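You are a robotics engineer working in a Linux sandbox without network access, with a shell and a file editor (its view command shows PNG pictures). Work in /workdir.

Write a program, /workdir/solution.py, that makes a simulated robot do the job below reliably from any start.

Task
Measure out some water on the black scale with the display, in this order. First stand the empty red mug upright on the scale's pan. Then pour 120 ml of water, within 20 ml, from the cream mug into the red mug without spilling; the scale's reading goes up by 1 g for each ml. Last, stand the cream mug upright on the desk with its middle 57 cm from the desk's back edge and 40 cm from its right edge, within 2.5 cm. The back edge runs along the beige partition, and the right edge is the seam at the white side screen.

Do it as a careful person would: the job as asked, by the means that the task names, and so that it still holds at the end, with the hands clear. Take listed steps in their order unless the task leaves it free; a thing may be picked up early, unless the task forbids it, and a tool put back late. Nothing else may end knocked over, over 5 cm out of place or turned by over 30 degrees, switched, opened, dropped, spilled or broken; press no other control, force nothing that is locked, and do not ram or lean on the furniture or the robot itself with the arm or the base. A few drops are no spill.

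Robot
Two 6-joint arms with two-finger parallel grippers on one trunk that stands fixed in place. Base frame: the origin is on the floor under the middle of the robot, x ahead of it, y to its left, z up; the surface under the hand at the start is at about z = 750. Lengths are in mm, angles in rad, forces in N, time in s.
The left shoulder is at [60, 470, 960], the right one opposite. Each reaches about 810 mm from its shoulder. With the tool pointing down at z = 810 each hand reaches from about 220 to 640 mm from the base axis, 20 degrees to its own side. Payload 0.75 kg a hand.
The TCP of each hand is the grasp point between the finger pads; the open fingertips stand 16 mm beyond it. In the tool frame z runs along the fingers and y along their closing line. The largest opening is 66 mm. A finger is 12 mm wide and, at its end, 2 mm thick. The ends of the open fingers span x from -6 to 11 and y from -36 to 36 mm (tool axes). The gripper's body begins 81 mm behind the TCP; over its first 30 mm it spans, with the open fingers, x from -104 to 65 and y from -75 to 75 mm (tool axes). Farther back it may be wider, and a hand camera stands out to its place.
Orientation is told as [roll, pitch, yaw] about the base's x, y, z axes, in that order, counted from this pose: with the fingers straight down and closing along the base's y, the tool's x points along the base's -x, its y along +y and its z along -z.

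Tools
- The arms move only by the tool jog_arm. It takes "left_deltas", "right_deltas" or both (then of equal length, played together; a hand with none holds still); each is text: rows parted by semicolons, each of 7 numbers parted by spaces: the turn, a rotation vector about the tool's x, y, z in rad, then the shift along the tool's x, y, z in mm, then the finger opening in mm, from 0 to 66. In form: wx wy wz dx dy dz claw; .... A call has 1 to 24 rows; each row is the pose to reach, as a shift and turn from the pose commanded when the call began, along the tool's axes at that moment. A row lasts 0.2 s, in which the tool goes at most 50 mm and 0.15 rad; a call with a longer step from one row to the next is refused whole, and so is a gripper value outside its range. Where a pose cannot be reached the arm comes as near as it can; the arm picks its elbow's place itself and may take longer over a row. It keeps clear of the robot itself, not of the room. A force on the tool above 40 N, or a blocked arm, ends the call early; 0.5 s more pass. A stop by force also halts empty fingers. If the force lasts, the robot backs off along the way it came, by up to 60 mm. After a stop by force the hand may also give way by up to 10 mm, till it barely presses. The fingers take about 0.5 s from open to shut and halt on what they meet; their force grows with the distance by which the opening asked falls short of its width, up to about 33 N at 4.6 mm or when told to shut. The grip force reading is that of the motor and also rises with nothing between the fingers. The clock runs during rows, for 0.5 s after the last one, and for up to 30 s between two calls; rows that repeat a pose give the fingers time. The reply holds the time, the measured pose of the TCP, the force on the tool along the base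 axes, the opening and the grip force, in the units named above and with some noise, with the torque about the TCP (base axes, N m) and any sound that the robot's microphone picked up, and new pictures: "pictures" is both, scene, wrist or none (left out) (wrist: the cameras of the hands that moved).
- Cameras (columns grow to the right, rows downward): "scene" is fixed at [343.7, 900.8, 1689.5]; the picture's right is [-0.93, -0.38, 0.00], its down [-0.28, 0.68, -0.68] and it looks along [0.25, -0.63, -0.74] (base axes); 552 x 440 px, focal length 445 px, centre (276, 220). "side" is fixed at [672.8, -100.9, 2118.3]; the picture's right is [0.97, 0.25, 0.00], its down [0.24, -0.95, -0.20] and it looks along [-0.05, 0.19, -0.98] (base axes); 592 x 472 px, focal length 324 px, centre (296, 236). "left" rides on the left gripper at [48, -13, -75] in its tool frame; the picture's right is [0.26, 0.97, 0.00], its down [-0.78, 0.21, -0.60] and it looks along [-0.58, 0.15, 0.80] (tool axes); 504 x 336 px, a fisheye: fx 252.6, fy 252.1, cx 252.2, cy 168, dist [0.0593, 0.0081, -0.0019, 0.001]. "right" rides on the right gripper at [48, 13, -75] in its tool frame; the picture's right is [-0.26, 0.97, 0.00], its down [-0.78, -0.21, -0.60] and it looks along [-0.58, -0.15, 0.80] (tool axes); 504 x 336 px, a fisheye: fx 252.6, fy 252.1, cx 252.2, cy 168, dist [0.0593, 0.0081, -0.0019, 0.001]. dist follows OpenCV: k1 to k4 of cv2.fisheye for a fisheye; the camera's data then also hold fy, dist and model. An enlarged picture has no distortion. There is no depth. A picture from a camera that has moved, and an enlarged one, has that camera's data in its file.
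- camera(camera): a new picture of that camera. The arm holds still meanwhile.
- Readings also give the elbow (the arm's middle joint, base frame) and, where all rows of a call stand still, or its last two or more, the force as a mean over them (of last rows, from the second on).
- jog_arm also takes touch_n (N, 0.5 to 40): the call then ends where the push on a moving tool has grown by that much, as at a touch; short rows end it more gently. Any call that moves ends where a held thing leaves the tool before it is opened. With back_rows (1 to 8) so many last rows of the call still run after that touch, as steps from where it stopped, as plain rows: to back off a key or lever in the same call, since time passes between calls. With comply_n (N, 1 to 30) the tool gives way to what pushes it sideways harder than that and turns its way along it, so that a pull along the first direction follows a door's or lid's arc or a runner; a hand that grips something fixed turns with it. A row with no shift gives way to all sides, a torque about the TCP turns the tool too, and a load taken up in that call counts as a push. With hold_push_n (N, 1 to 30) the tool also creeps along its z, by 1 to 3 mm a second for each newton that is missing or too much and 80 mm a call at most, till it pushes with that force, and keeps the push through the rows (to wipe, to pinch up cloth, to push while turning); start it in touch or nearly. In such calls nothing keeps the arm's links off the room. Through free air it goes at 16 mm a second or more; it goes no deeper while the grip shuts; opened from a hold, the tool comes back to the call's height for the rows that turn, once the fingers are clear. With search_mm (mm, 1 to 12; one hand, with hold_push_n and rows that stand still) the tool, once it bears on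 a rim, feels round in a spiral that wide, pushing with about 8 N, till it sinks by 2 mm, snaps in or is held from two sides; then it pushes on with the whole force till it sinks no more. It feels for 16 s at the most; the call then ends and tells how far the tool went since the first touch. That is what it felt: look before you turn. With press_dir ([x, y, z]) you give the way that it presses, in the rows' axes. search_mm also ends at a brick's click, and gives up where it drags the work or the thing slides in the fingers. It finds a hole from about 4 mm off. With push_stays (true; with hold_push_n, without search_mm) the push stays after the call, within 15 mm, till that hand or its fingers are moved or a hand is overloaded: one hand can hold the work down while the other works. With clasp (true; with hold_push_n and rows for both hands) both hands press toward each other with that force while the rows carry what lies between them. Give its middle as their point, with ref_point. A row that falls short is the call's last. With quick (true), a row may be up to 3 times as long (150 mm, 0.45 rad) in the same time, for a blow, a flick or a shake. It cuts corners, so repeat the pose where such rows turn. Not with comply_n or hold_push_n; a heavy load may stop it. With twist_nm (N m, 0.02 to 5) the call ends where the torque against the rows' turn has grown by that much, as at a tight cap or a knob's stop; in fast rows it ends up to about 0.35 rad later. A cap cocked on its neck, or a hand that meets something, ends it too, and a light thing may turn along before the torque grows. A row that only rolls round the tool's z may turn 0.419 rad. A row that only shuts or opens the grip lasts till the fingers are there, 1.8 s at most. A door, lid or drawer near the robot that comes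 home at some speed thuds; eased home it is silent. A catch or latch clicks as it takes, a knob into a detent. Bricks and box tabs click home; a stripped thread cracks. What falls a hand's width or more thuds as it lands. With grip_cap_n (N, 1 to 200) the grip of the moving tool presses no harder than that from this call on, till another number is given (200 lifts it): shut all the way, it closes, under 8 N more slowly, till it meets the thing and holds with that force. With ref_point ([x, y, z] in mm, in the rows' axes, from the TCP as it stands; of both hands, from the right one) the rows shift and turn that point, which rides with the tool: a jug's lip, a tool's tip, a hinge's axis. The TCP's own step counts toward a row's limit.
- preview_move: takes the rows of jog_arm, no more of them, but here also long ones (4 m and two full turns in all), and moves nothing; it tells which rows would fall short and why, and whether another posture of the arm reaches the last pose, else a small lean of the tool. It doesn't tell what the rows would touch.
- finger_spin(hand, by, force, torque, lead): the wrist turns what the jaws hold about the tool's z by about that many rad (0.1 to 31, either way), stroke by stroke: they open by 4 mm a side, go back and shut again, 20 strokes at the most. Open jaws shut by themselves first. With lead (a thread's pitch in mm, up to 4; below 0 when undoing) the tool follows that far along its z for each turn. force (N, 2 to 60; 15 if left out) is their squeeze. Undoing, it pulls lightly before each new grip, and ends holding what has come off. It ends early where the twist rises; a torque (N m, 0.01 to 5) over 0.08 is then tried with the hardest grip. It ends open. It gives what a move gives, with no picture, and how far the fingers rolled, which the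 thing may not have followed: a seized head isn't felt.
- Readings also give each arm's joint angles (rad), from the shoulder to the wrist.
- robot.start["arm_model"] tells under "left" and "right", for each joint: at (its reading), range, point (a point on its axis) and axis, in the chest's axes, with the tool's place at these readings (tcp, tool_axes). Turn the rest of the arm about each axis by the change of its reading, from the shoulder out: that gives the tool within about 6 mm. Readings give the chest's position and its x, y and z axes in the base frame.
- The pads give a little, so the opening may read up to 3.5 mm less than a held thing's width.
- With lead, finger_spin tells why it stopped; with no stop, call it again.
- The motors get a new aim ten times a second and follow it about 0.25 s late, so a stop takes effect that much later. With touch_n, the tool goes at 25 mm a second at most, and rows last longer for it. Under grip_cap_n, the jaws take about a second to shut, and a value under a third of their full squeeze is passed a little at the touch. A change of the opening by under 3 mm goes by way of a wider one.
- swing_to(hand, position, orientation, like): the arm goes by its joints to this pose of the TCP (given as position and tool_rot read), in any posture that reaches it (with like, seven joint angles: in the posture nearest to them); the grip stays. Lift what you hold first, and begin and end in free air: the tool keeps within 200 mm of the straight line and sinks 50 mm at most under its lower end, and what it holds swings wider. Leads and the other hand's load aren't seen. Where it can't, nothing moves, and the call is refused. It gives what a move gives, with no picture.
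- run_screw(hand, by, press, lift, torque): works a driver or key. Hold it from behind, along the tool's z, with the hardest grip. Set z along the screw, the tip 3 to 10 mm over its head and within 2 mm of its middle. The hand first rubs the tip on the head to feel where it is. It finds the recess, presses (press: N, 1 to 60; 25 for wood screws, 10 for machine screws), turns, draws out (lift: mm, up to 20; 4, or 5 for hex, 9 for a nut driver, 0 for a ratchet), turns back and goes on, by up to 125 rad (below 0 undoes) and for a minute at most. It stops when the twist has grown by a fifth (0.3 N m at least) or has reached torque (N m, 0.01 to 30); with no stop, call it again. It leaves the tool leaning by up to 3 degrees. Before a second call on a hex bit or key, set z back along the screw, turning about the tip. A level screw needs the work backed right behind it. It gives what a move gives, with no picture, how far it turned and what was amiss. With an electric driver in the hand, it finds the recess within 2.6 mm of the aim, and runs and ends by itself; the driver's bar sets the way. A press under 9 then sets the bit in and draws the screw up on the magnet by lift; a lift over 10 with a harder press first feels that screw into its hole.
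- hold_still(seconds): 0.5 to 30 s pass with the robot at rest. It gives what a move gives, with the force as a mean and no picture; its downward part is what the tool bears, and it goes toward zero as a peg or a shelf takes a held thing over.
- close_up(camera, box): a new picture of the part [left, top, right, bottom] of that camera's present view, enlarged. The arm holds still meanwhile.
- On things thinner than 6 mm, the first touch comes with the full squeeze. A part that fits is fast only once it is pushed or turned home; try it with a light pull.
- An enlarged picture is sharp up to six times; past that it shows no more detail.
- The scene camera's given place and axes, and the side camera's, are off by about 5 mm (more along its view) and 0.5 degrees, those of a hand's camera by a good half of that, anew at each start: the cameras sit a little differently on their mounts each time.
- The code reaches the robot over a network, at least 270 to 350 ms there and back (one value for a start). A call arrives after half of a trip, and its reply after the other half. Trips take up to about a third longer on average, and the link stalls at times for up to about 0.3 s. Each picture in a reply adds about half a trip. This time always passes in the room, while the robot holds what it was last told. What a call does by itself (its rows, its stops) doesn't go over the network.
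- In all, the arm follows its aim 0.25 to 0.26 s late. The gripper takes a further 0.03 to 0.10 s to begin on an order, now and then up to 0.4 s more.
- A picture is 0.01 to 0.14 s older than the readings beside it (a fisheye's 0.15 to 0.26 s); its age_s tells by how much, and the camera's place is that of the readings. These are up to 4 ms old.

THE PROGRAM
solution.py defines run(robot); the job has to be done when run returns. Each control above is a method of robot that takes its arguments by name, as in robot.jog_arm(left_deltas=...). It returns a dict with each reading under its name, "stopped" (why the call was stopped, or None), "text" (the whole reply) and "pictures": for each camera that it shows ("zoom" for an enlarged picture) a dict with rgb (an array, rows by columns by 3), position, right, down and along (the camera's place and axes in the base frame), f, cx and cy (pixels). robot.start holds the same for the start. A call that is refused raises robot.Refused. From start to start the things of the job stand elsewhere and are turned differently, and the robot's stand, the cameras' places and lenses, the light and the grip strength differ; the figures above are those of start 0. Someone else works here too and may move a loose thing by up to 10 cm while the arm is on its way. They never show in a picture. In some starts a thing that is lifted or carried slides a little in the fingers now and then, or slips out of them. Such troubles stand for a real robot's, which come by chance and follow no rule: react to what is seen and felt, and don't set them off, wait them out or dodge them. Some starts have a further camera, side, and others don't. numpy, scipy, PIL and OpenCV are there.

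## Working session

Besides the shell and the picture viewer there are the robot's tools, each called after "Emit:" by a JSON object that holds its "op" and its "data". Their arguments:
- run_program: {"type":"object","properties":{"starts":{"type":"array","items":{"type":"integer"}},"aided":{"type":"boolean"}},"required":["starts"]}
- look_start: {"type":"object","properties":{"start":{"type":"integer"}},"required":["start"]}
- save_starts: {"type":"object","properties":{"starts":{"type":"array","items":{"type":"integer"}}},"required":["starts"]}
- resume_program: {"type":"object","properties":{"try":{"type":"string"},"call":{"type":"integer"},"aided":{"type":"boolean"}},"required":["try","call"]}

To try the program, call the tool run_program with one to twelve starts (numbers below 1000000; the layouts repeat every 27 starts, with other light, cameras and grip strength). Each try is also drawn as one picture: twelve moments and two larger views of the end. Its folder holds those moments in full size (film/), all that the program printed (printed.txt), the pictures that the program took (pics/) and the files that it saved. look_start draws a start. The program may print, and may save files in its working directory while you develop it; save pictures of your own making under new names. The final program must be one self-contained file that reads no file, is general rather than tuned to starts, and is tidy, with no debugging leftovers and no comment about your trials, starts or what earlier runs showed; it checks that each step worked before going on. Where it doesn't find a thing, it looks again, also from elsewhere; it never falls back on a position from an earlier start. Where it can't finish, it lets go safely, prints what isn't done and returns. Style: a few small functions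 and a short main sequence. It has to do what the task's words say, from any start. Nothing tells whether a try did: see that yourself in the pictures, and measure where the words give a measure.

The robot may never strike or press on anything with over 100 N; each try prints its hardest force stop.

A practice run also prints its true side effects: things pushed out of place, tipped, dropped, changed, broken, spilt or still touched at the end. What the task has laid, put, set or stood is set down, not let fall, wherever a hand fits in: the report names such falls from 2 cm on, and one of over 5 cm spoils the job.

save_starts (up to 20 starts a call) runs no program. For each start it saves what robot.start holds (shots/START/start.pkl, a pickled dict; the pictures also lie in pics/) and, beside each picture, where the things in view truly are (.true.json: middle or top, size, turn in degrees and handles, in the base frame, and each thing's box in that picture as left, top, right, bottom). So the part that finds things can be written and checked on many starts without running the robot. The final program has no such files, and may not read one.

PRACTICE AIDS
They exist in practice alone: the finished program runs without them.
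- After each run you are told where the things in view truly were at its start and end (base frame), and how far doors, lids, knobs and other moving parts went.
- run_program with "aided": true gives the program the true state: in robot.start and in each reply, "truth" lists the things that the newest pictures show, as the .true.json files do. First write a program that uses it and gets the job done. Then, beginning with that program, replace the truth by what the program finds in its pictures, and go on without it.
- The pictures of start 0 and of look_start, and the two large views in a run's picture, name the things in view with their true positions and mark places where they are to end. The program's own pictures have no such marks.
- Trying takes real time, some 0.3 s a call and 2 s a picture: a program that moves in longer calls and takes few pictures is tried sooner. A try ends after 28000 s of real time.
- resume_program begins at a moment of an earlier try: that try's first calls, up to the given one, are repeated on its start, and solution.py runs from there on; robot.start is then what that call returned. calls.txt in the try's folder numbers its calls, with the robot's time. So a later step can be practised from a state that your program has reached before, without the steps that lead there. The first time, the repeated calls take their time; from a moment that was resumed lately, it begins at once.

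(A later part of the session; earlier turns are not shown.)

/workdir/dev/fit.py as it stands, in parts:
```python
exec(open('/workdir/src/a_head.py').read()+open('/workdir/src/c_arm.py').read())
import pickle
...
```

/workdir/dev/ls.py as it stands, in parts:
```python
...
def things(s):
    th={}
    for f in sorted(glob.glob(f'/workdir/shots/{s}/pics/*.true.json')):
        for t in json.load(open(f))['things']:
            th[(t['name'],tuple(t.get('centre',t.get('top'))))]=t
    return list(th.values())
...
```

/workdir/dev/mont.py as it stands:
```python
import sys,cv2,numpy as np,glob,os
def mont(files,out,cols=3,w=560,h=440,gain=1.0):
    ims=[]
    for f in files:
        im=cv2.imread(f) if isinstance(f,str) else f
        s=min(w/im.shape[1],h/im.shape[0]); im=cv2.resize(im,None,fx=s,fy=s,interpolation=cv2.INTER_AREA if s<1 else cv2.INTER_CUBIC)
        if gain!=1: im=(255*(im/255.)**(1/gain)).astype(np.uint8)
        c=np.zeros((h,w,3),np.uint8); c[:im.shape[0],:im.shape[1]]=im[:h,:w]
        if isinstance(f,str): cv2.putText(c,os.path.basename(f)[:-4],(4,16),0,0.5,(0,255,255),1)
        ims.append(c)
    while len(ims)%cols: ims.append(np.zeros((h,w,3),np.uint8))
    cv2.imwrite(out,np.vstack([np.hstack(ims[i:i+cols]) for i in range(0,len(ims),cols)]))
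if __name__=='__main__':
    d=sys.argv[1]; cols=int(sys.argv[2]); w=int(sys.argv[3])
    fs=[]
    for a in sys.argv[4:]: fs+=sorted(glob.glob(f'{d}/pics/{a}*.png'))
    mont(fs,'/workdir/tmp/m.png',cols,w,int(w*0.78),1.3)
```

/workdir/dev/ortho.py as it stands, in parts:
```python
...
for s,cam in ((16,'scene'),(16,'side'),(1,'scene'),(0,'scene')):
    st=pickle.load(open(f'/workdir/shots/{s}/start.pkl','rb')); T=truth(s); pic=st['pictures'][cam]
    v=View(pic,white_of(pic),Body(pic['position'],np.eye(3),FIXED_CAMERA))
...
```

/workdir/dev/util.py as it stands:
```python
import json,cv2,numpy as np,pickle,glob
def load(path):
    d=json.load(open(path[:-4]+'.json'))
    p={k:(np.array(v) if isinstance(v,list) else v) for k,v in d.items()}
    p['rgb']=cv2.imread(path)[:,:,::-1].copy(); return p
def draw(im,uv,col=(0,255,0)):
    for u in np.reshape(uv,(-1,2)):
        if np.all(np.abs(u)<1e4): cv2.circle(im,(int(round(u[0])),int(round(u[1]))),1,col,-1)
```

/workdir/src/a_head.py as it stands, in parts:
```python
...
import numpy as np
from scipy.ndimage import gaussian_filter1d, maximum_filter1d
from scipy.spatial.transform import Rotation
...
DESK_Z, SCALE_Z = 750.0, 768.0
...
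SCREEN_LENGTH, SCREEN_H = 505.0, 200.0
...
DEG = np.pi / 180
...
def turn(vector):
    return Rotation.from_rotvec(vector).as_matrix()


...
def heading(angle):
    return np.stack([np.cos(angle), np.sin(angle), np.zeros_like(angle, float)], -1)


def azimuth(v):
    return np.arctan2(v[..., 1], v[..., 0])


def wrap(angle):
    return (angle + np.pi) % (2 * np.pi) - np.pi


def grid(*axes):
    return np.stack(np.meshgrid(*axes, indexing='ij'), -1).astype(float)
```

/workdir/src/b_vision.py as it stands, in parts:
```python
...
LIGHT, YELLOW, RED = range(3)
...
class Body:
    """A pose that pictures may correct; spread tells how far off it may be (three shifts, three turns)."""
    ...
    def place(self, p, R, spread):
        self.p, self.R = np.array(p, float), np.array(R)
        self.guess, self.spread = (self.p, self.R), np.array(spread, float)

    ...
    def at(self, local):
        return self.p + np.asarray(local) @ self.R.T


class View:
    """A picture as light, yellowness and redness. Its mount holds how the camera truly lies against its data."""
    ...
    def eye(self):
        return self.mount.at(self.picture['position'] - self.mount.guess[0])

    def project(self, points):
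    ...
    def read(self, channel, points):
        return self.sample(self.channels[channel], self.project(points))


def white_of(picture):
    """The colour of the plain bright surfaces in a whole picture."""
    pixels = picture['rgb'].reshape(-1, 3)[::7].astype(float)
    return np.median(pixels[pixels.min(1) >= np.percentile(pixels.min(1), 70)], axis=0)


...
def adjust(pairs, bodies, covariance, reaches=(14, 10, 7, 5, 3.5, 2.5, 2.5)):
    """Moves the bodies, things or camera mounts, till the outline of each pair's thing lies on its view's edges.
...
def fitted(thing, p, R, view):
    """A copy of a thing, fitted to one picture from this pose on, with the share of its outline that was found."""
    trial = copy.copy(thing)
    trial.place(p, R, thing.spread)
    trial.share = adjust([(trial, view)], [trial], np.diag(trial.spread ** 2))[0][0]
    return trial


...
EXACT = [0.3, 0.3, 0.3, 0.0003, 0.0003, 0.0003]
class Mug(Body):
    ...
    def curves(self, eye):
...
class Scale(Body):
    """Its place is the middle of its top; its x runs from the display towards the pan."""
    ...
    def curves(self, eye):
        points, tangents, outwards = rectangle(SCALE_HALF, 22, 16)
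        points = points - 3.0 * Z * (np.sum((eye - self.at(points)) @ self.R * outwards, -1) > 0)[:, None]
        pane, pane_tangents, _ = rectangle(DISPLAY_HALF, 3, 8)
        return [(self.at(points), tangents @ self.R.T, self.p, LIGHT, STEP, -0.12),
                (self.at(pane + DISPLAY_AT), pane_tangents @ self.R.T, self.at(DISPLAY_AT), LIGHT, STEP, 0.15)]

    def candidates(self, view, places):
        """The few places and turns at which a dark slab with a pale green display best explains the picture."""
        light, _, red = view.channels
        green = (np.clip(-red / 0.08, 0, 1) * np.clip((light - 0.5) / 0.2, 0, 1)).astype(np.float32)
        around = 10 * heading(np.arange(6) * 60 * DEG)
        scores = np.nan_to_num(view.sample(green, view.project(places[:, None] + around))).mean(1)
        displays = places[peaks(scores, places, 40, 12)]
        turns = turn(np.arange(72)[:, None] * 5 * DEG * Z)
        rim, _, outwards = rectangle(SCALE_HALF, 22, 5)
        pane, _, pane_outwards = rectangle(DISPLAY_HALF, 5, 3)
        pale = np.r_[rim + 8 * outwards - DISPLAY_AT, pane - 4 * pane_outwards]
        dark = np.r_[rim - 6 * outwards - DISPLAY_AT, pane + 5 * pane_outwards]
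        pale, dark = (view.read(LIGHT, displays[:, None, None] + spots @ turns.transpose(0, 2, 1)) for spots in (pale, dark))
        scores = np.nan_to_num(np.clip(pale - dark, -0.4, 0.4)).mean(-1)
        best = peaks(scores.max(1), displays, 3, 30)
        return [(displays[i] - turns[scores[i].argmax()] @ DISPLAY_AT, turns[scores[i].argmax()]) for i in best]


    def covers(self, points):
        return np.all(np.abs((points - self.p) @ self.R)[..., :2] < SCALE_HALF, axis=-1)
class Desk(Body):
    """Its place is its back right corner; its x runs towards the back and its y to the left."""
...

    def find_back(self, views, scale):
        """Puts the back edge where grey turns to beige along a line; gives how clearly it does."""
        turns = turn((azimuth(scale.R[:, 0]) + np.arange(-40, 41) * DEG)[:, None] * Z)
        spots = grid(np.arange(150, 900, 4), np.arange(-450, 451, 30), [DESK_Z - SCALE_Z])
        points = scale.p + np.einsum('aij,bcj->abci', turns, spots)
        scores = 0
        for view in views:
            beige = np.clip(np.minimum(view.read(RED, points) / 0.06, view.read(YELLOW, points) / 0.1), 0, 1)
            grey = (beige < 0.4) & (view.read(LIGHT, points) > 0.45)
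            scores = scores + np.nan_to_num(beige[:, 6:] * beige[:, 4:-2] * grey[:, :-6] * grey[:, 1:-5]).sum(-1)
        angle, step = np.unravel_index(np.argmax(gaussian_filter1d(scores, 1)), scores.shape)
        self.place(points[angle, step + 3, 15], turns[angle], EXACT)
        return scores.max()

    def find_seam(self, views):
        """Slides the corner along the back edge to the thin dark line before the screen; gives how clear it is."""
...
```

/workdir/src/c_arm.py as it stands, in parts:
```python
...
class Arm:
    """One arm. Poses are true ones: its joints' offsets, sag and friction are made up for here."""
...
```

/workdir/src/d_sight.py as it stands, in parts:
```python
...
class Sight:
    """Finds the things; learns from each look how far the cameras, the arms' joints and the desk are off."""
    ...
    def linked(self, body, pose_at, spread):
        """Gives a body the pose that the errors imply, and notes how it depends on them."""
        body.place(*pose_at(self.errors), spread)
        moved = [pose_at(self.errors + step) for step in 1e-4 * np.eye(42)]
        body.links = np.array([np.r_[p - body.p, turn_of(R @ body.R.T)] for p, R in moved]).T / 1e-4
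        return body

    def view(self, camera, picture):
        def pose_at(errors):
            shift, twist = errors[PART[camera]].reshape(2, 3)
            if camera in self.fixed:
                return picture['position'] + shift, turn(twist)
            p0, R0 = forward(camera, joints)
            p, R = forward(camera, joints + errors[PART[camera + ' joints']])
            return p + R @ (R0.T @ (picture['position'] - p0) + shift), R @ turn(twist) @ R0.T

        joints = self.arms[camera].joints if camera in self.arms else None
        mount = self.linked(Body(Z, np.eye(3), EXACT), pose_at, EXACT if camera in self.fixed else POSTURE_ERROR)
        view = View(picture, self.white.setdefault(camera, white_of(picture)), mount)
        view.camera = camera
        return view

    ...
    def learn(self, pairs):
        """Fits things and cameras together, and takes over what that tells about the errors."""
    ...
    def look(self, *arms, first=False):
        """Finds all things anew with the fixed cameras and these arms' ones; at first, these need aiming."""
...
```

```bash
cd /workdir; cat dev/ls.py; cat > dev/replay.py <<'EOF'
import sys,time,pickle,copy; sys.path.insert(0,'/workdir/dev')
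for f in ('a_head','b_vision','c_arm','d_sight'): exec(compile(open(f'/workdir/src/{f}.py').read(),f,'exec'))
from util import draw
from mont import mont
from ls import things
np.set_printoptions(precision=1,suppress=True,linewidth=200)
class Replay:
    class Refused(Exception): pass
    def __init__(s,path,drop_side=False):
        s.log=pickle.load(open(path,'rb')); s.start=dict(s.log[0][2]); s.i=0; s.last=s.start
        if drop_side: s.start['pictures']={k:v for k,v in s.start['pictures'].items() if k!='side'}
    def skip_to(s,name,camera=None):
        while True:
            s.i+=1; n,kw,r=s.log[s.i]
            if isinstance(r,dict) and 'left_joint angles' in r: s.last=r
            if n==name and (camera is None or kw['camera']==camera): return r
    def camera(s,camera): return s.skip_to('camera',camera)
    def close_up(s,camera,box): return s.skip_to('close_up',camera)
    def hold_still(s,seconds): return s.skip_to('hold_still')
    def jog_arm(s,**kw): return s.last
    def swing_to(s,**kw): return s.last
def truth_of(th):
    d=[t for t in th if t['name']=='spare desk'][0]; p=[t for t in th if t['name']=='post scale pan'][0]
    m=sorted([t for t in th if t['name']=='mug'],key=lambda t:t['yaw']==d['yaw'])
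    out={}
    for n,t in zip(('red','cream'),m):
        c=np.array(t['centre'])-19*heading(t['yaw']*DEG); c[2]=750; out[n]=(c,t['yaw']*DEG)
    a=(p['yaw']+90)*DEG; out['scale']=(np.array(p['top'])-18*heading(a),a)
    a=(d['yaw']+90)*DEG; out['desk']=(np.array(d['top'])+390*heading(a)+610*heading(a-np.pi/2),a)
    return out
def overlay(v,ths):
    im=v.picture['rgb'][:,:,::-1].copy()
    for t in ths:
        for c in t.curves(v.eye()): draw(im,v.project(c[0]))
    return im
EOF
cat > dev/t2.py <<'EOF'
from replay import *
drop=len(sys.argv)>1
for s in (0,3,4,7,9,14,16,20):
    r=Replay(f'/workdir/runs/015_start{s}/log.pkl',drop); T=truth_of(things(s))
    arms=[Arm(r,'left'),Arm(r,'right')]; sg=Sight(r,arms); t0=time.time()
    cams=[kw['camera'] for n,kw,_ in r.log if n=='camera' and kw['camera'] in('left','right')]
    allv=[]
    def rep(tag): print(s,tag,*[f"| {t.name} {(t.p-T[t.name][0])[:2]} {wrap(azimuth(t.R[:,0])-T[t.name][1])/DEG:.0f} {len(sg.seen[t])}" for t in sg.things],f'{time.time()-t0:.0f}s')
    allv.append(sg.look(first=True)); rep('fixed')
    for c in cams:
        allv.append(sg.look(sg.arms[c],first=True)); rep(c)
    pickle.dump((sg.errors,sg.covariance,[(t.p,t.R) for t in sg.things]),open(f'/workdir/tmp/sg{s}{drop}.pkl','wb'))
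EOF
cd dev; python t2.py
```

```text
import pickle,json,glob,numpy as np,sys,os
def things(s):
    th={}
    for f in sorted(glob.glob(f'/workdir/shots/{s}/pics/*.true.json')):
        for t in json.load(open(f))['things']:
            th[(t['name'],tuple(t.get('centre',t.get('top'))))]=t
    return list(th.values())
if __name__=='__main__':
  for s in range(27):
    th=things(s)
    d=[t for t in th if t['name']=='spare desk'][0]
    p=[t for t in th if t['name']=='post scale pan'][0]
    m=[t for t in th if t['name']=='mug']
    a=np.radians(d['yaw']); ex=np.array([np.cos(a),np.sin(a)]); ey=np.array([-ex[1],ex[0]])
    goal=np.array(d['top'][:2])+ex*(550-400)+ey*(330-570)
    m.sort(key=lambda t:t['yaw']==d['yaw'])
    print(s,'desk',d['top'][:2],d['yaw'],'pan',p['top'][:2],p['yaw'],'red',m[0]['centre'][:2],m[0]['yaw'],'cream',m[1]['centre'][:2],m[1]['yaw'],'goal',goal.round())
0 fixed | scale [2.9 1.5] 0 1 | red [ 4.1 -4.9] 1 2 | cream [ 2.6 -5.3] 0 2 1s
0 right | scale [6.2 2.6] -0 3 | red [5.7 0.4] 1 3 | cream [4.  0.3] -0 3 1s
0 right | scale [4.9 0.3] -0 3 | red [ 4.5 -1.4] 1 3 | cream [ 3.2 -4.6] 0 3 2s
0 right | scale [3.3 2.9] -0 2 | red [3.1 1.4] 1 2 | cream [-0.5  1.5] 0 3 3s
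0 left | scale [5.  1.1] -0 3 | red [ 4.9 -0.7] 1 3 | cream [ 2.1 -1.5] 0 3 4s
0 left | scale [7.5 0.3] -0 3 | red [ 6.4 -0.4] 1 3 | cream [ 4.2 -1.9] -0 3 5s
0 left | scale [6.6 1.2] -0 2 | red [ 5.5 -0.2] 1 2 | cream [ 2.8 -1.3] -0 2 6s
3 fixed | scale [ 6.3 -8. ] -1 1 | red [ 5.2 -4.5] -1 2 | cream [ 5.6 -4.7] -0 2 0s
3 right | scale [ 6.9 -3.6] -0 3 | red [ 3.8 -3.1] 4 3 | cream [ 4.7 -3.2] -0 2 1s
3 right | scale [ 6.9 -6.2] -0 3 | red [ 4.7 -5.1] -1 3 | cream [ 6.9 -5.3] -0 3 1s
3 right | scale [ 4.1 -1.8] -0 2 | red [ 1.3 -1.7] -1 1 | cream [ 1.6 -1.2] 0 3 2s
3 left | scale [ 7.1 -1.8] -0 3 | red [ 5.  -1.5] -1 3 | cream [ 5.6 -1.4] -0 3 3s
3 left | scale [5.5 1. ] 0 3 | red [3.5 0.3] -1 3 | cream [4.8 0.7] -0 3 3s
3 left | scale [ 6.3 -0. ] -0 2 | red [ 4.7 -0.1] -1 2 | cream [ 5.7 -0.1] -0 2 4s
4 fixed | scale [-8.9  4.1] -1 1 | red [ 3.  -5.5] 1 1 | cream [ 3.3 -5.1] 0 1 0s
4 right | scale [5.5 4.2] -0 3 | red [2.8 3.8] 1 3 | cream [3.4 3.6] -0 3 1s
4 right | scale [5.  3.8] -0 3 | red [3.8 1.3] 1 3 | cream [4.8 2. ] -0 3 1s
4 right | scale [5.4 1.9] 0 2 | red [ 4.  -0.4] 1 2 | cream [5.  0.3] -0 3 2s
4 left | scale [4.8 3. ] 0 3 | red [3.2 0.3] 1 3 | cream [4.1 1.6] -0 3 2s
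4 left | scale [5.6 4.2] 0 3 | red [3.6 1.2] 1 3 | cream [4.5 2.4] -0 3 3s
4 left | scale [5.8 4. ] 0 2 | red [2.5 3. ] 1 1 | cream [4.7 3. ] -0 2 3s
7 fixed | scale [-1.  -3.9] -1 1 | red [-2.7 -1.9] 3 2 | cream [-1.7 -2.7] 0 2 0s
7 right | scale [-0.9  1. ] -0 3 | red [-3.1  1.1] 3 3 | cream [-2.1 -1. ] 0 3 1s
7 right | scale [-2.1 -1.9] 0 3 | red [-3.6 -2.4] 3 3 | cream [-2.6 -4. ] 0 3 2s
7 right | scale [-2.5 -0.7] 0 2 | red [-4.3 -1.5] 3 2 | cream [-3.1 -2.1] 0 2 2s
7 left | scale [-3.4  0.4] 0 3 | red [-4.5 -0.7] -2 3 | cream [-4.  -0.6] -0 3 3s
7 left | scale [-2.7  1.6] 1 3 | red [-3.7 -0.3] -2 3 | cream [-2.8 -0.7] -0 3 3s
7 left | scale [-2.4  1.2] 0 2 | red [-4.   0.9] 3 2 | cream [-3.1 -0.1] 0 2 4s
9 fixed | scale [4.7 1.7] 1 1 | red [ 4.5 -5.2] -3 2 | cream [ 5.2 -5.8] -0 2 0s
9 right | scale [3.7 4.2] 0 3 | red [1.5 4.7] 2 3 | cream [2.4 3.8] -0 3 1s
9 right | scale [2.8 1.6] -0 3 | red [2.2 2.3] 2 3 | cream [ 2.2 -0. ] -0 3 1s
9 left | scale [3.9 2.5] 0 3 | red [2.6 1.5] -3 3 | cream [2.9 1. ] -0 3 2s
9 left | scale [6.3 2.5] 0 3 | red [3.6 1.2] -3 3 | cream [4.3 0.8] -0 3 2s
9 left | scale [6.  2.1] 0 2 | red [4.3 2.3] -3 2 | cream [4.9 1.1] 5 2 3s
14 fixed | scale [  4.  -14.4] -1 1 | red [ 3.  -7.6] -1 1 | cream [  4.  -10.5] 0 1 0s
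14 right | scale [ 1.2 -0.6] -1 3 | red [-0.2  2.9] -1 3 | cream [ 0.8 -2.2] 0 3 1s
14 right | scale [3.1 4.1] -0 3 | red [1.6 5.8] -1 3 | cream [2.8 2.1] -0 3 2s
14 left | scale [1.9 2.7] 0 3 | red [0.2 4.6] -1 3 | cream [1.8 0.8] -0 3 3s
14 left | scale [0.6 2.8] -0 2 | red [-1.4  3.8] -1 3 | cream [0.9 1.1] -0 3 3s
14 left | scale [1.4 0.6] -1 1 | red [-0.4  4.4] -1 2 | cream [1.9 0.3] -0 2 4s
16 fixed | scale [ 3.  -0.7] 0 1 | red [ 3.8 -5. ] 2 2 | cream [ 4.3 -5.3] -0 2 0s
16 right | scale [9.7 2.4] 0 3 | red [8.7 0.7] 2 3 | cream [10.9  1.2] -0 3 1s
16 right | scale [9.2 2.9] 0 3 | red [8.8 0.3] -3 3 | cream [ 9.8 -0.6] -0 3 2s
16 left | scale [9.7 2.5] 1 3 | red [ 8.7 -0.2] 2 3 | cream [ 9.4 -0.3] -0 2 2s
16 left | scale [10.3  2.9] 1 3 | red [ 8.9 -0.3] 2 2 | cream [10.4  1. ] -0 3 3s
16 left | scale [10.3  3.4] 1 2 | red [9.4 1. ] 2 2 | cream [10.1  1. ] -0 2 3s
20 fixed | scale [-6.  3.] -0 1 | red [-5.1  6.5] -1 2 | cream [-5.3  3.7] -0 2 1s
20 right | scale [-1.5  3.7] -0 3 | red [-2.1  6.9] -1 3 | cream [-1.8  4.7] -0 3 1s
20 right | scale [-2.9  0.5] -0 3 | red [-2.3  3.7] -1 3 | cream [-2.5  1.3] -0 3 2s
20 right | scale [-3.8  4. ] -0 2 | red [-4.   7.1] -1 3 | cream [-4.2  4.8] -0 3 2s
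20 left | scale [-3.1  3.2] -0 3 | red [-1.7  5.1] -1 3 | cream [-3.2  2.7] -0 3 3s
20 left | scale [-2.1  4.8] -0 3 | red [-1.8  6.8] -1 3 | cream [-2.3  3.9] -0 3 4s
20 left | scale [-1.7  4.4] 0 2 | red [-1.9  7.1] -1 2 | cream [-1.7  4.7] -0 2 4s
```

```bash
cd /workdir/dev; cat > t3.py <<'EOF'
from replay import *
drop=len(sys.argv)>1
for s in (0,3,4,7,9,14,16,20):
    r=Replay(f'/workdir/runs/015_start{s}/log.pkl',drop); T=truth_of(things(s))
    arms=[Arm(r,'left'),Arm(r,'right')]; sg=Sight(r,arms); t0=time.time()
    cams=[kw['camera'] for n,kw,_ in r.log if n=='camera' and kw['camera'] in('left','right')]
    hv=[]
    sg.look(first=True)
    for c in cams:
        vs=sg.look(sg.arms[c],first=True); hv.append(vs[-1])
    views=vs[:-1]+hv
    d=sg.desk; off=sg.scale.p-T['scale'][0]
    def rep(): 
        e=(d.p-off-T['desk'][0])@turn(Z*T['desk'][1]); return f"{e[:2]} {wrap(azimuth(d.R[:,0])-T['desk'][1])/DEG:.1f}"
    a=d.find_back(views,sg.scale); o=rep(); b=d.find_seam(views)
    print(s,f'back {a:.1f}',o,f'seam {b:.1f}',rep(),end=' ')
    d.place(d.p,d.R,[20,20,0.1,1e-4,1e-4,0.03])
    sh,_=adjust([(d,v) for v in views],[d],np.diag(d.spread**2))
    print('fit',rep(),(sh*100).astype(int),f'{time.time()-t0:.0f}s')
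    if s in(0,4,9): mont([overlay(v,[d]) for v in views],f'/workdir/tmp/d{s}.png',4,500,400)
EOF
python t3.py; python t3.py drop
```

```text
Traceback (most recent call last):
  File "/workdir/dev/t3.py", line 15, in <module>
    a=d.find_back(views,sg.scale); o=rep(); b=d.find_seam(views)
  File "b_vision", line 314, in find_back
ValueError: operand has more dimensions than subscripts given in einstein sum, but no '...' ellipsis provided to broadcast the extra dimensions.
Traceback (most recent call last):
  File "/workdir/dev/t3.py", line 15, in <module>
    a=d.find_back(views,sg.scale); o=rep(); b=d.find_seam(views)
  File "b_vision", line 314, in find_back
ValueError: operand has more dimensions than subscripts given in einstein sum, but no '...' ellipsis provided to broadcast the extra dimensions.
```

```bash
cd /workdir/dev; sed -i "s/np.arange(-450, 451, 30), \[DESK_Z - SCALE_Z\])/np.arange(-450, 451, 30), [DESK_Z - SCALE_Z])[:, :, 0]/" ../src/b_vision.py; python t3.py; python t3.py drop
```

```text
0 back 67.1 [  6.4 568.1] -0.2 seam 5.6 [4.2 1.6] -0.2 fit [-0.  -1.9] -0.2 [22 57 10  2 41 27 25  0] 6s
3 back 50.6 [ 17.  566.3] -0.4 seam 5.2 [12.8 -1.7] -0.4 fit [ 0.  -0.3] -0.1 [ 0 44  0  0 45  0  1  0] 4s
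4 back 55.3 [  5.  571.6] 0.2 seam 10.7 [6.8 8.1] 0.2 fit [ 3.5 10. ] 0.2 [11 42  0 25  0  0  0  0] 4s
7 back 72.1 [  2.9 562.5] -0.8 seam 9.6 [-4.6  3.6] -0.8 fit [-1.5 11.5] -0.2 [57 31  0  0 15 42  5  4] 5s
9 back 60.6 [  1.  570.4] 0.1 seam 1.4 [2.3 8.4] 0.1 fit [0.1 6.8] 0.1 [48 75  0  0 17 21  8] 4s
14 back 63.5 [  6.  563.2] -0.7 seam 2.8 [-0.3 13.2] -0.7 fit [-3.4 15.6] -0.4 [12 34  0 20 35  4  0] 5s
16 back 58.0 [  3.8 566. ] -0.4 seam 1.6 [  2.6 374.5] -0.4 fit [ -0.7 374. ] -0.5 [32 20  2  0  2  4  0] 4s
20 back 54.6 [  2. 571.] 0.1 seam 5.3 [3.2 6. ] 0.1 fit [0.5 5.7] 0.1 [ 0 90  0  0 30  0  0  0] 5s
0 back 45.0 [  6.4 566.2] -0.4 seam 2.3 [ 2.3 -0.3] -0.4 fit [0.7 1.2] -0.1 [21 15  2 41 27 32  0] 4s
3 back 29.8 [ 20.8 557.1] -1.5 seam 2.0 [ 6.5 -9.2] -1.5 fit [13.  -4.3] -0.7 [ 0 18 12 37  0  1  0] 3s
4 back 56.8 [  5.  570.2] 0.0 seam 7.1 [ 5.2 14.2] 0.0 fit [-0.8 10.9] -0.4 [11  0  1  0 41  1  0] 3s
7 back 45.6 [  3.  563.2] -0.7 seam 6.2 [-3.9  7.2] -0.7 fit [-1.5 11.3] -0.1 [57  0  0  4 42  1 12] 4s
9 back 43.2 [  5. 566.] -0.3 seam 0.7 [  3.1 193. ] -0.3 fit [ -1.4 190.3] -0.5 [31  0  1 45 20  0] 3s
14 back 48.2 [  6.  572.9] 0.3 seam 1.8 [ 8.6 24.4] 0.3 fit [ 2.8 21.5] 0.2 [14  0 20 35  2  0] 3s
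16 back 42.1 [  7.8 561.7] -0.8 seam 1.1 [  5.1 368.7] -0.8 fit [  2.  375.8] -0.5 [35  1  2  2  5  0] 3s
20 back 38.9 [ -2.3 552.4] -2.1 seam 2.2 [-23.1  -6.2] -2.1 fit [-22.8  -8.8] -1.2 [ 0  0  1 21  0  0  0] 3s
```

View /workdir/tmp/d4.png

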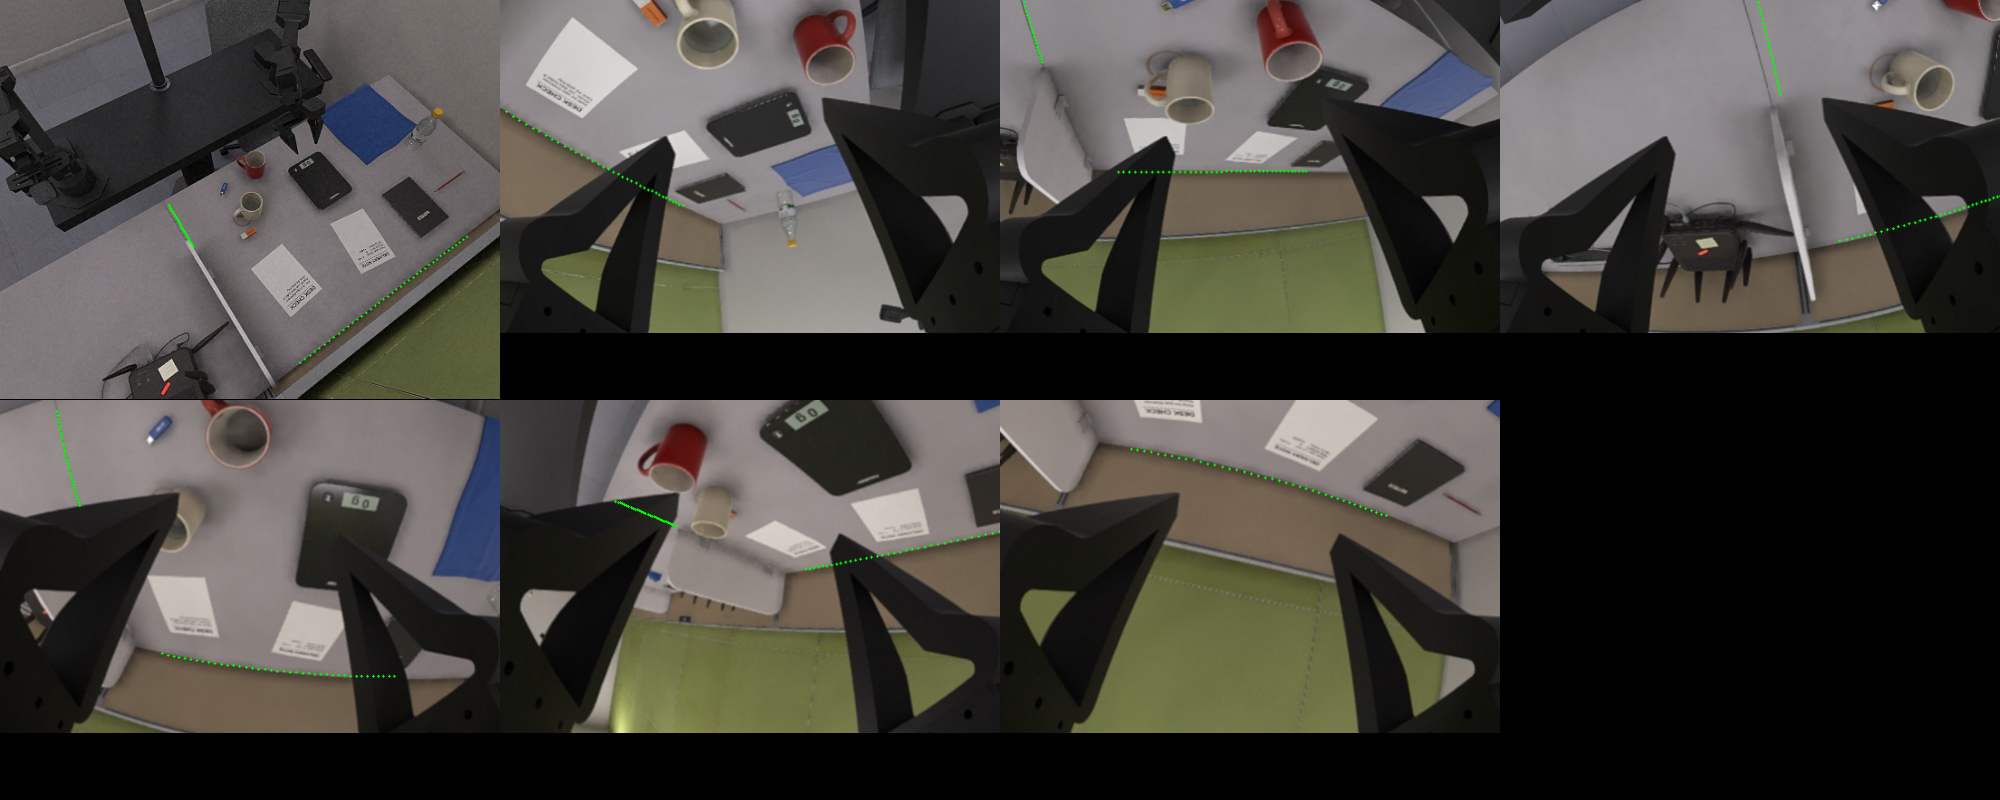

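View /workdir/tmp/d9.png

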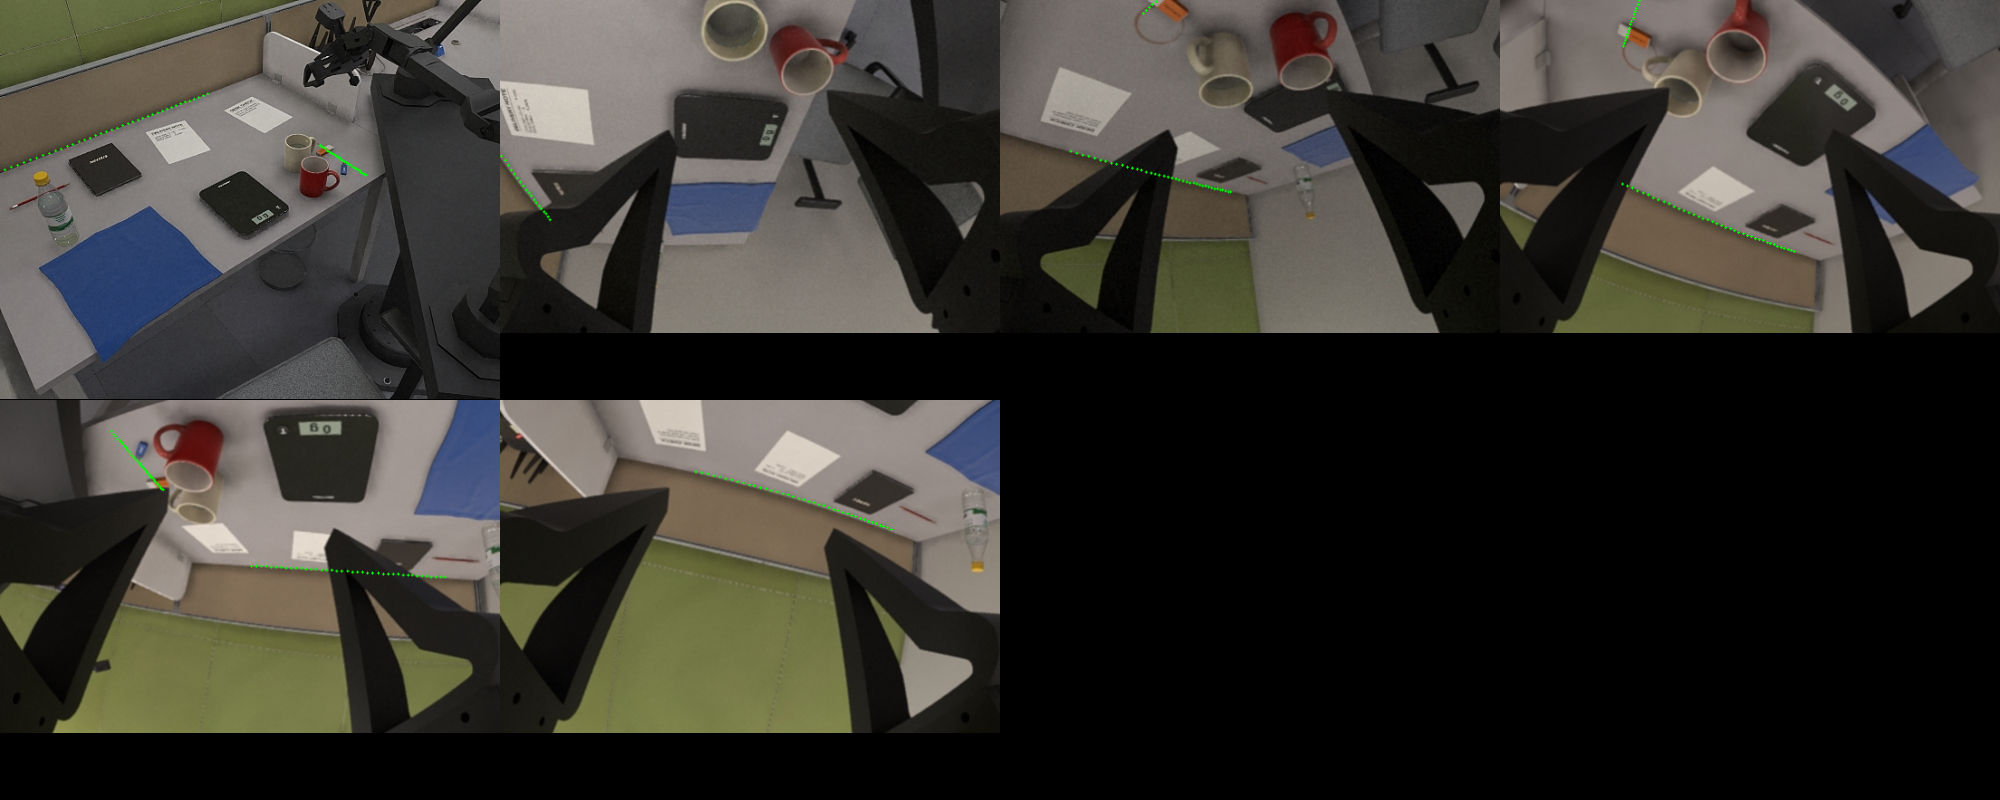

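```bash
cd /workdir; python - <<'EOF'
import re
s=open('src/b_vision.py').read()
i=s.index('    def find_back(self')
s=s[:i]+'''    @staticmethod
    def colours(view, points):
        """How beige, and how plainly pale, a picture is at these points."""
        beige = np.clip(np.minimum(view.read(RED, points) / 0.06, view.read(YELLOW, points) / 0.1), 0, 1)
        return np.nan_to_num(beige), (beige < 0.4) & (view.read(LIGHT, points) > 0.45)

    def find_back(self, views, scale):
        """Puts the back edge where grey turns to beige along a line; gives how clearly it does."""
        turns = turn((azimuth(scale.R[:, 0]) + np.arange(-40, 41) * DEG)[:, None] * Z)
        spots = grid(np.arange(150, 900, 4), np.arange(-450, 451, 30), [DESK_Z - SCALE_Z])[:, :, 0]
        points = scale.p + np.einsum('aij,bcj->abci', turns, spots)
        scores = 0
        for view in views:
            beige, pale = self.colours(view, points)
            scores = scores + (beige[:, 6:] * beige[:, 4:-2] * pale[:, :-6] * pale[:, 1:-5]).sum(-1)
        angle, step = np.unravel_index(np.argmax(gaussian_filter1d(scores, 1)), scores.shape)
        self.place(points[angle, step + 3, 15], turns[angle], EXACT)
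        return scores.max()

    def find_screen(self, views):
        """Slides the corner along the back edge to where the screen cuts off the partition; gives how clearly."""
        offsets = np.arange(-1200, -100, 5)
        points = self.at(grid([0], offsets, np.arange(30, 131, 10))[0])
        scores = 0
        for view in views:
            beige, pale = (uniform_filter1d(part * 1.0, 8, axis=0) for part in self.colours(view, points))
            from_left, from_right = ((np.roll(beige, -k, 0) * np.roll(pale, k, 0)).mean(1) for k in (4, -4))
            scores = scores + np.where((view.eye() - self.p) @ self.R[:, 1] > offsets, from_left, from_right)
        best = np.argmax(scores[8:-8]) + 8
        self.place(self.at(offsets[best] * Y), self.R, EXACT)
        return scores[best], scores[np.abs(offsets-offsets[best])>80][8:-8].max()

    def find_seam(self, views):
        """Slides the corner onto the thin dark line before the screen; gives how far that stands out."""
        offsets = np.arange(-90, 90, 1.0)
        points = self.at(grid(np.arange(-SCREEN_LENGTH - 215, -SCREEN_LENGTH - 15, 5), offsets, [0])[:, :, 0])
        scores = 0
        for view in views:
            light = view.read(LIGHT, points)
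            sides = np.minimum(np.roll(light, -6, 1), np.roll(light, 6, 1))
            dark = np.clip(np.nan_to_num(sides - light) * (sides > 0.5) / 0.05, 0, 1)
            scores = scores + gaussian_filter1d(dark.sum(0), 2)
        best = np.argmax(scores)
        self.place(self.at(offsets[best] * Y), self.R, EXACT)
        return scores[best] / (2 + scores[np.abs(offsets - offsets[best]) > 20].max())
'''
s=s.replace("turns[scores[i].argmax()]) for i in best]\n\n\n","turns[scores[i].argmax()]) for i in best]\n\n")
open('src/b_vision.py','w').write(s)
s=open('src/a_head.py').read()
s=s.replace('gaussian_filter1d, maximum_filter1d','gaussian_filter1d, uniform_filter1d')
open('src/a_head.py','w').write(s)
EOF
cd dev; cat > t4.py <<'EOF'
from replay import *
for s in range(34):
    st=pickle.load(open(f'/workdir/shots/{s}/start.pkl','rb')); T=truth_of(things(s)); out=f'{s:2d} '
    sc=Scale(); sc.place(T['scale'][0],turn(Z*T['scale'][1]),EXACT)
    for cam in ('scene','side'):
        pic=st['pictures'][cam]; v=View(pic,white_of(pic),Body(pic['position'],np.eye(3),EXACT))
        d=Desk()
        def rep():
            e=(d.p-T['desk'][0])@turn(Z*T['desk'][1]); return f"{e[:2].round().astype(int)} {wrap(azimuth(d.R[:,0])-T['desk'][1])/DEG:.1f}"
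        a=d.find_back([v],sc); b=d.find_screen([v]); out+=f'| {cam} {a:.0f} {b[0]:.2f} {b[1]:.2f} {rep()} '
    print(out, st['pictures']['scene']['position'].round())
EOF
python t4.py
```

```text
 0 | scene 25 0.90 0.03 [ 6 15] 0.0 | side 26 0.61 0.00 [6 0] 0.0  [ 344.  901. 1690.]
 1 | scene 20 0.89 0.05 [41 -5] 0.0 | side 30 0.76 0.05 [ 1 15] 0.0  [ 427.  920. 1632.]
 2 | scene 22 0.64 0.04 [-7 10] 0.0 | side 29 0.75 0.02 [  5 -10] 0.0  [ 447.  839. 1770.]
 3 | scene 5 0.00 0.00 [  41 -581] 1.0 | side 27 0.18 0.00 [-3 10] 0.0  [ 269. -628. 1834.]
 4 | scene 26 0.10 0.00 [-7 -5] 0.0 | side 9 0.29 0.00 [5 0] 0.0  [ 879. -255. 1906.]
 5 | scene 25 0.00 0.00 [  14 -520] 0.0 | side 22 0.29 0.00 [-6  0] 0.0  [ 647. -777. 2157.]
 6 | scene 27 0.02 0.00 [9 5] 0.0 | side 18 0.45 0.00 [-15 -10] 0.0  [ 778. -395. 1810.]
 7 | scene 29 0.13 0.00 [-9 10] 0.0 | side 13 0.14 0.00 [3 0] 0.0  [  722. -1040.  2250.]
 8 | scene 2 0.20 0.01 [-520  360] -28.0 | side 30 0.76 0.03 [ 10 -10] 0.0  [ 739. -555. 1658.]
 9 | scene 19 0.87 0.06 [ 2 34] 1.0 | side 22 0.30 0.00 [-3 -1] 0.0  [ 464.  964. 1593.]
10 | scene 2 0.48 0.03 [-388  320] -29.0 | side 30 0.55 0.00 [ 3 10] 0.0  [ 394. -569. 1678.]
11 | scene 18 0.00 0.00 [-11  65] 0.0 | side 30 0.40 0.00 [-3  5] 0.0  [ 813. -771. 2110.]
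12 | scene 2 0.53 0.01 [-460  217] -30.0 | side 7 0.57 0.00 [-11  17] -1.0  [ 852. -507. 1697.]
13 | scene 20 0.00 0.00 [ 9 15] 0.0 | side 5 0.30 0.06 [-4 35] -1.0  [ 772. -375. 1834.]
14 | scene 13 0.00 0.00 [   2 -590] 0.0 | side 28 0.62 0.00 [ 2 15] 0.0  [ 253. -603. 1854.]
15 | scene 26 0.00 0.00 [  1 110] 0.0 | side 29 0.43 0.00 [-3  5] 0.0  [ 156. -940. 1991.]
16 | scene 20 0.80 0.10 [12 15] 0.0 | side 24 0.68 0.00 [0 5] 0.0  [ 347.  828. 1751.]
17 | scene 23 0.00 0.00 [ -20 -599] -1.0 | side 26 0.47 0.00 [-8  5] 0.0  [ 169. -898. 2031.]
18 | scene 2 0.00 0.00 [-982 -527] -29.0 | side 28 0.31 0.00 [ 2 15] 0.0  [ 409. -688. 1784.]
19 | scene 2 0.03 0.00 [-696   97] -40.0 | side 18 0.53 0.02 [7 0] 0.0  [ 694. -552. 1678.]
20 | scene 2 0.49 0.06 [-427  309] -27.0 | side 30 0.46 0.00 [2 0] 0.0  [ 526. -660. 1531.]
21 | scene 26 0.02 0.00 [11 10] 0.0 | side 17 0.54 0.00 [ -5 -10] 0.0  [ 793. -413. 1790.]
22 | scene 8 0.00 0.00 [  38 -580] 1.0 | side 27 0.37 0.00 [2 5] 0.0  [ 299. -624. 1822.]
23 | scene 2 0.11 0.02 [-490  307] -38.0 | side 30 0.48 0.00 [7 0] 0.0  [ 746. -497. 1725.]
24 | scene 21 0.02 0.00 [ 4 10] 0.0 | side 27 0.83 0.00 [-8 25] 0.0  [ 320. -493. 1949.]
25 | scene 2 0.12 0.08 [-474  207] -27.0 | side 23 0.47 0.00 [3 5] 0.0  [ 584. -515. 1922.]
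26 | scene 2 0.04 0.01 [-676    7] -30.0 | side 26 0.57 0.00 [6 3] 0.0  [ 639. -569. 1648.]
27 | scene 24 0.67 0.02 [ 0 11] 1.0 | side 30 0.29 0.00 [6 5] 0.0  [ 612.  908. 1785.]
28 | scene 19 0.68 0.01 [-16  34] -1.0 | side 23 0.37 0.12 [-7 20] 0.0  [ 308.  947. 1523.]
29 | scene 24 0.67 0.01 [ 13 -10] 0.0 | side 23 0.56 0.00 [ -7 -15] 0.0  [ 611.  788. 1852.]
30 | scene 6 0.00 0.00 [  21 -581] 1.0 | side 20 0.28 0.13 [-3 15] 0.0  [ 317. -699. 1764.]
31 | scene 24 0.00 0.00 [1 5] 0.0 | side 8 0.44 0.00 [-5 12] -1.0  [ 909. -283. 1874.]
32 | scene 2 0.50 0.06 [-524  285] -30.0 | side 22 0.67 0.00 [10 20] 0.0  [ 523. -698. 1760.]
33 | scene 27 0.03 0.00 [ 5 15] 0.0 | side 27 0.82 0.00 [ 1 10] 0.0  [ 818. -438. 1753.]
```

```bash
cd /workdir; python - <<'EOF'
s=open('src/d_sight.py').read()
s=s.replace('''    def view(self, camera, picture):
''','''    def view(self, camera, picture, joints=None):
''').replace('''        joints = self.arms[camera].joints if camera in self.arms else None
''','''        joints = self.arms[camera].joints if camera in self.arms and joints is None else joints
''').replace("view.camera = camera\n","view.camera, view.joints = camera, joints\n")
open('src/d_sight.py','w').write(s)
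EOF
cd dev; cat > t3.py <<'EOF'
from replay import *
drop=len(sys.argv)>1
for s in (0,3,4,7,9,14,16,20):
    r=Replay(f'/workdir/runs/015_start{s}/log.pkl',drop); T=truth_of(things(s))
    arms=[Arm(r,'left'),Arm(r,'right')]; sg=Sight(r,arms); t0=time.time()
    cams=[kw['camera'] for n,kw,_ in r.log if n=='camera' and kw['camera'] in('left','right')]
    hv=[]
    sg.look(first=True)
    for c in cams:
        vs=sg.look(sg.arms[c],first=True); hv.append(vs[-1])
    views=[sg.view(v.camera,v.picture,v.joints) for v in vs[:-1]+hv]
    d=sg.desk; off=sg.cream.p-T['cream'][0]
    goal=T['desk'][0]+turn(Z*T['desk'][1])@[-570,400,0]
    def rep(): 
        e=(d.at([-570,400,0])-off-goal)@turn(Z*T['desk'][1]); return f"{e[:2]} {wrap(azimuth(d.R[:,0])-T['desk'][1])/DEG:.1f}"
    a=d.find_back(views,sg.scale); c=d.find_screen(views); o=rep(); b=d.find_seam(views)
    print(s,f'back {a:.1f} screen {c[0]:.2f} {c[1]:.2f}',o,f'seam {b:.1f}',rep(),end=' ')
    p0,R0=d.p,d.R
    sg.linked(d,lambda e:(p0+e[36:39],turn(e[39:42])@R0),EXACT)
    sh=sg.learn([(t,v) for v in views for t in sg.things+[d] if t is d or fitted(t,t.p,t.R,v).share>0.4 and 0]); 
    print('fit',rep(),(sh*100).astype(int),np.sqrt(np.diag(sg.covariance))[36:38],f'{time.time()-t0:.0f}s')
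    if s in(0,4,9,7,16,20): mont([overlay(v,[d]) for v in views],f'/workdir/tmp/d{s}.png',4,500,400)
EOF
python t3.py; python t3.py drop
```

```text
0 back 67.9 screen 2.63 0.04 [6.6 9.7] -0.2 seam 1.7 [6.6 8.7] -0.2 fit [2.6 8.2] -0.3 [70 97 15  0 42 30 48 57] [5.4 4. ] 7s
3 back 55.7 screen 2.91 0.27 [16.4  5.6] -0.4 seam 10.4 [16.3  3.6] -0.4 fit [1.4 3.3] -0.2 [ 0 81 18 37 44 42  1  0] [3.9 4.6] 5s
4 back 58.9 screen 3.01 0.34 [2.6 0.7] 0.2 seam 5.7 [2.6 5.7] 0.2 fit [1.8 2. ] 0.2 [48  0  0 25 37 40  0  0] [5.  5.8] 5s
7 back 74.1 screen 3.52 0.30 [ 1.6 16.5] -0.8 seam 8.3 [1.4 6.5] -0.8 fit [-0.3  7.4] -0.2 [57 74  0  0 42 45  4 12] [4.1 4.7] 5s
9 back 72.0 screen 2.47 0.19 [-5.1 25.3] -0.9 seam 1.3 [-5.4  7.3] -0.9 fit [-0.8  6.8] -0.1 [45 75  4  0 27 37 54] [5.7 4.1] 4s
14 back 71.3 screen 2.55 0.32 [-0.3 14.9] -0.7 seam 3.9 [-0.4  6.9] -0.7 fit [-0.9  6.1] -0.2 [ 8 91  5 14 35  1  0] [4.9 5.1] 5s
16 back 51.0 screen 2.98 0.14 [ 5.2 16.5] -0.4 seam 1.5 [5.1 7.5] -0.4 fit [-0.   7.3] 0.1 [28 61  0  0  4  2  1] [6.2 4.4] 5s
20 back 59.3 screen 3.47 0.34 [2.3 4.5] 0.1 seam 8.4 [2.3 4.5] 0.1 fit [-0.9  5.1] 0.1 [ 0 87  0  1 30 41  0  0] [4.2 4.4] 6s
0 back 54.0 screen 2.03 0.04 [ 8.7 14.9] -0.4 seam 2.1 [8.6 8.9] -0.4 fit [4.8 9.3] -0.5 [95 18  0 42 28 54 57] [6.9 4.7] 5s
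3 back 32.5 screen 2.50 0.27 [ 14.1 -12.6] 0.5 seam 5.6 [14.   0.4] 0.5 fit [6.8 0.8] 0.2 [ 0 21 37 48 21  1  0] [7.6 7.1] 4s
4 back 48.0 screen 2.41 0.35 [ 0.3 17.1] -1.0 seam 5.0 [0.1 2.1] -1.0 fit [1.6 1.4] -0.2 [47  0 24 35 40  0  0] [5.8 6.7] 4s
7 back 55.8 screen 3.28 0.30 [ 1.2 18.7] -0.7 seam 8.4 [1.  5.7] -0.7 fit [-1.8  5.2] -0.3 [92  0  0 41 51  4 11] [4.9 5. ] 5s
9 back 53.4 screen 2.47 0.12 [-10.1  22. ] -0.3 seam 1.0 [-10.1   8. ] -0.3 fit [-5.6  7.6] 0.0 [44  0  0 27 38 54] [8.6 6.1] 4s
14 back 43.3 screen 2.16 0.32 [-1.3 12.3] -0.7 seam 6.0 [-1.4 -0.7] -0.7 fit [-4.  -0.5] -0.4 [12  8 25 35  1  0] [8.4 8.3] 3s
16 back 40.6 screen 2.36 0.13 [9.1 5.4] 0.2 seam 1.2 [  9.4 -84.6] 0.2 fit [ -0.7 -77.6] -0.3 [44  0  0  8  1  0] [9.4 5.9] 3s
20 back 41.2 screen 3.06 0.30 [-7.6 38.8] -2.1 seam 4.9 [-8.8  5.9] -2.1 fit [-15.9   4.8] -1.0 [ 0  0  0 24 38  0  0] [19.5  9.6] 4s
```

```bash
cd /workdir/dev; python - <<'EOF'
from replay import *
for s in (0,4):
    for t in things(s): print({k:v for k,v in t.items() if k!='box'})
    T=truth_of(things(s)); print(T['desk'], T['desk'][0]+turn(Z*T['desk'][1])@[-570,400,0])
EOF
```

```text
{'name': 'mug', 'centre': [470.0, 107.0, 797.0], 'size': [116.0, 78.0, 95.0], 'yaw': -16.0, 'tilt': 0, 'foot_top_z': [750.0, 845.0], 'handles': [[521.0, 92.0, 805.0]]}
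{'name': 'post scale pan', 'top': [672.0, 134.0, 768.0], 'size': [146.0, 140.0], 'yaw': -135.0}
{'name': 'mug', 'centre': [545.0, -117.0, 797.0], 'size': [116.0, 78.0, 95.0], 'yaw': -135.0, 'tilt': 0, 'foot_top_z': [750.0, 845.0], 'handles': [[507.0, -155.0, 805.0]]}
{'name': 'spare desk', 'top': [827.0, 35.0, 750.0], 'size': [1100.0, 660.0], 'yaw': -135.0}
{'name': 'usb stick', 'centre': [368.0, -42.0, 754.0], 'size': [58.0, 18.0, 9.0], 'yaw': -95.0, 'tilt': 0, 'foot_top_z': [750.0, 759.0]}
{'name': 'eraser', 'centre': [426.0, -129.0, 756.0], 'size': [62.0, 22.0, 12.0], 'yaw': -135.0, 'tilt': 0, 'foot_top_z': [750.0, 762.0]}
(array([ 671.4, -672.1,  750. ]), -0.7853981633974483) [551.2  13.8 750. ]
{'name': 'mug', 'centre': [327.0, 119.0, 797.0], 'size': [116.0, 78.0, 95.0], 'yaw': -136.0, 'tilt': 0, 'foot_top_z': [750.0, 845.0], 'handles': [[288.0, 82.0, 805.0]]}
{'name': 'post scale pan', 'top': [537.0, 320.0, 768.0], 'size': [146.0, 140.0], 'yaw': -90.0}
{'name': 'mug', 'centre': [480.0, 1.0, 797.0], 'size': [116.0, 78.0, 95.0], 'yaw': -90.0, 'tilt': 0, 'foot_top_z': [750.0, 845.0], 'handles': [[480.0, -53.0, 805.0]]}
{'name': 'spare desk', 'top': [610.0, 360.0, 750.0], 'size': [1100.0, 660.0], 'yaw': -90.0}
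{'name': 'usb stick', 'centre': [340.0, -20.0, 754.0], 'size': [58.0, 18.0, 9.0], 'yaw': -50.0, 'tilt': 0, 'foot_top_z': [750.0, 759.0]}
{'name': 'post scale tare button', 'centre': [433.0, 265.0, 769.0], 'handles': [[433.0, 265.0, 771.0]], 'moves': 'slides', 'axis': [0.0, 0.0, -1.0], 'now': -0.0, 'shut_open': [0.0, 2.0]}
{'name': 'post scale', 'centre': [519.0, 320.0, 759.0], 'size': [170.0, 220.0, 18.0], 'yaw': -90.0, 'tilt': 0, 'foot_top_z': [750.0, 768.0]}
{'name': 'eraser', 'centre': [549.0, -40.0, 756.0], 'size': [62.0, 22.0, 12.0], 'yaw': -90.0, 'tilt': 0, 'foot_top_z': [750.0, 762.0]}
(array([1000., -250.,  750.]), 0.0) [430. 150. 750.]
```

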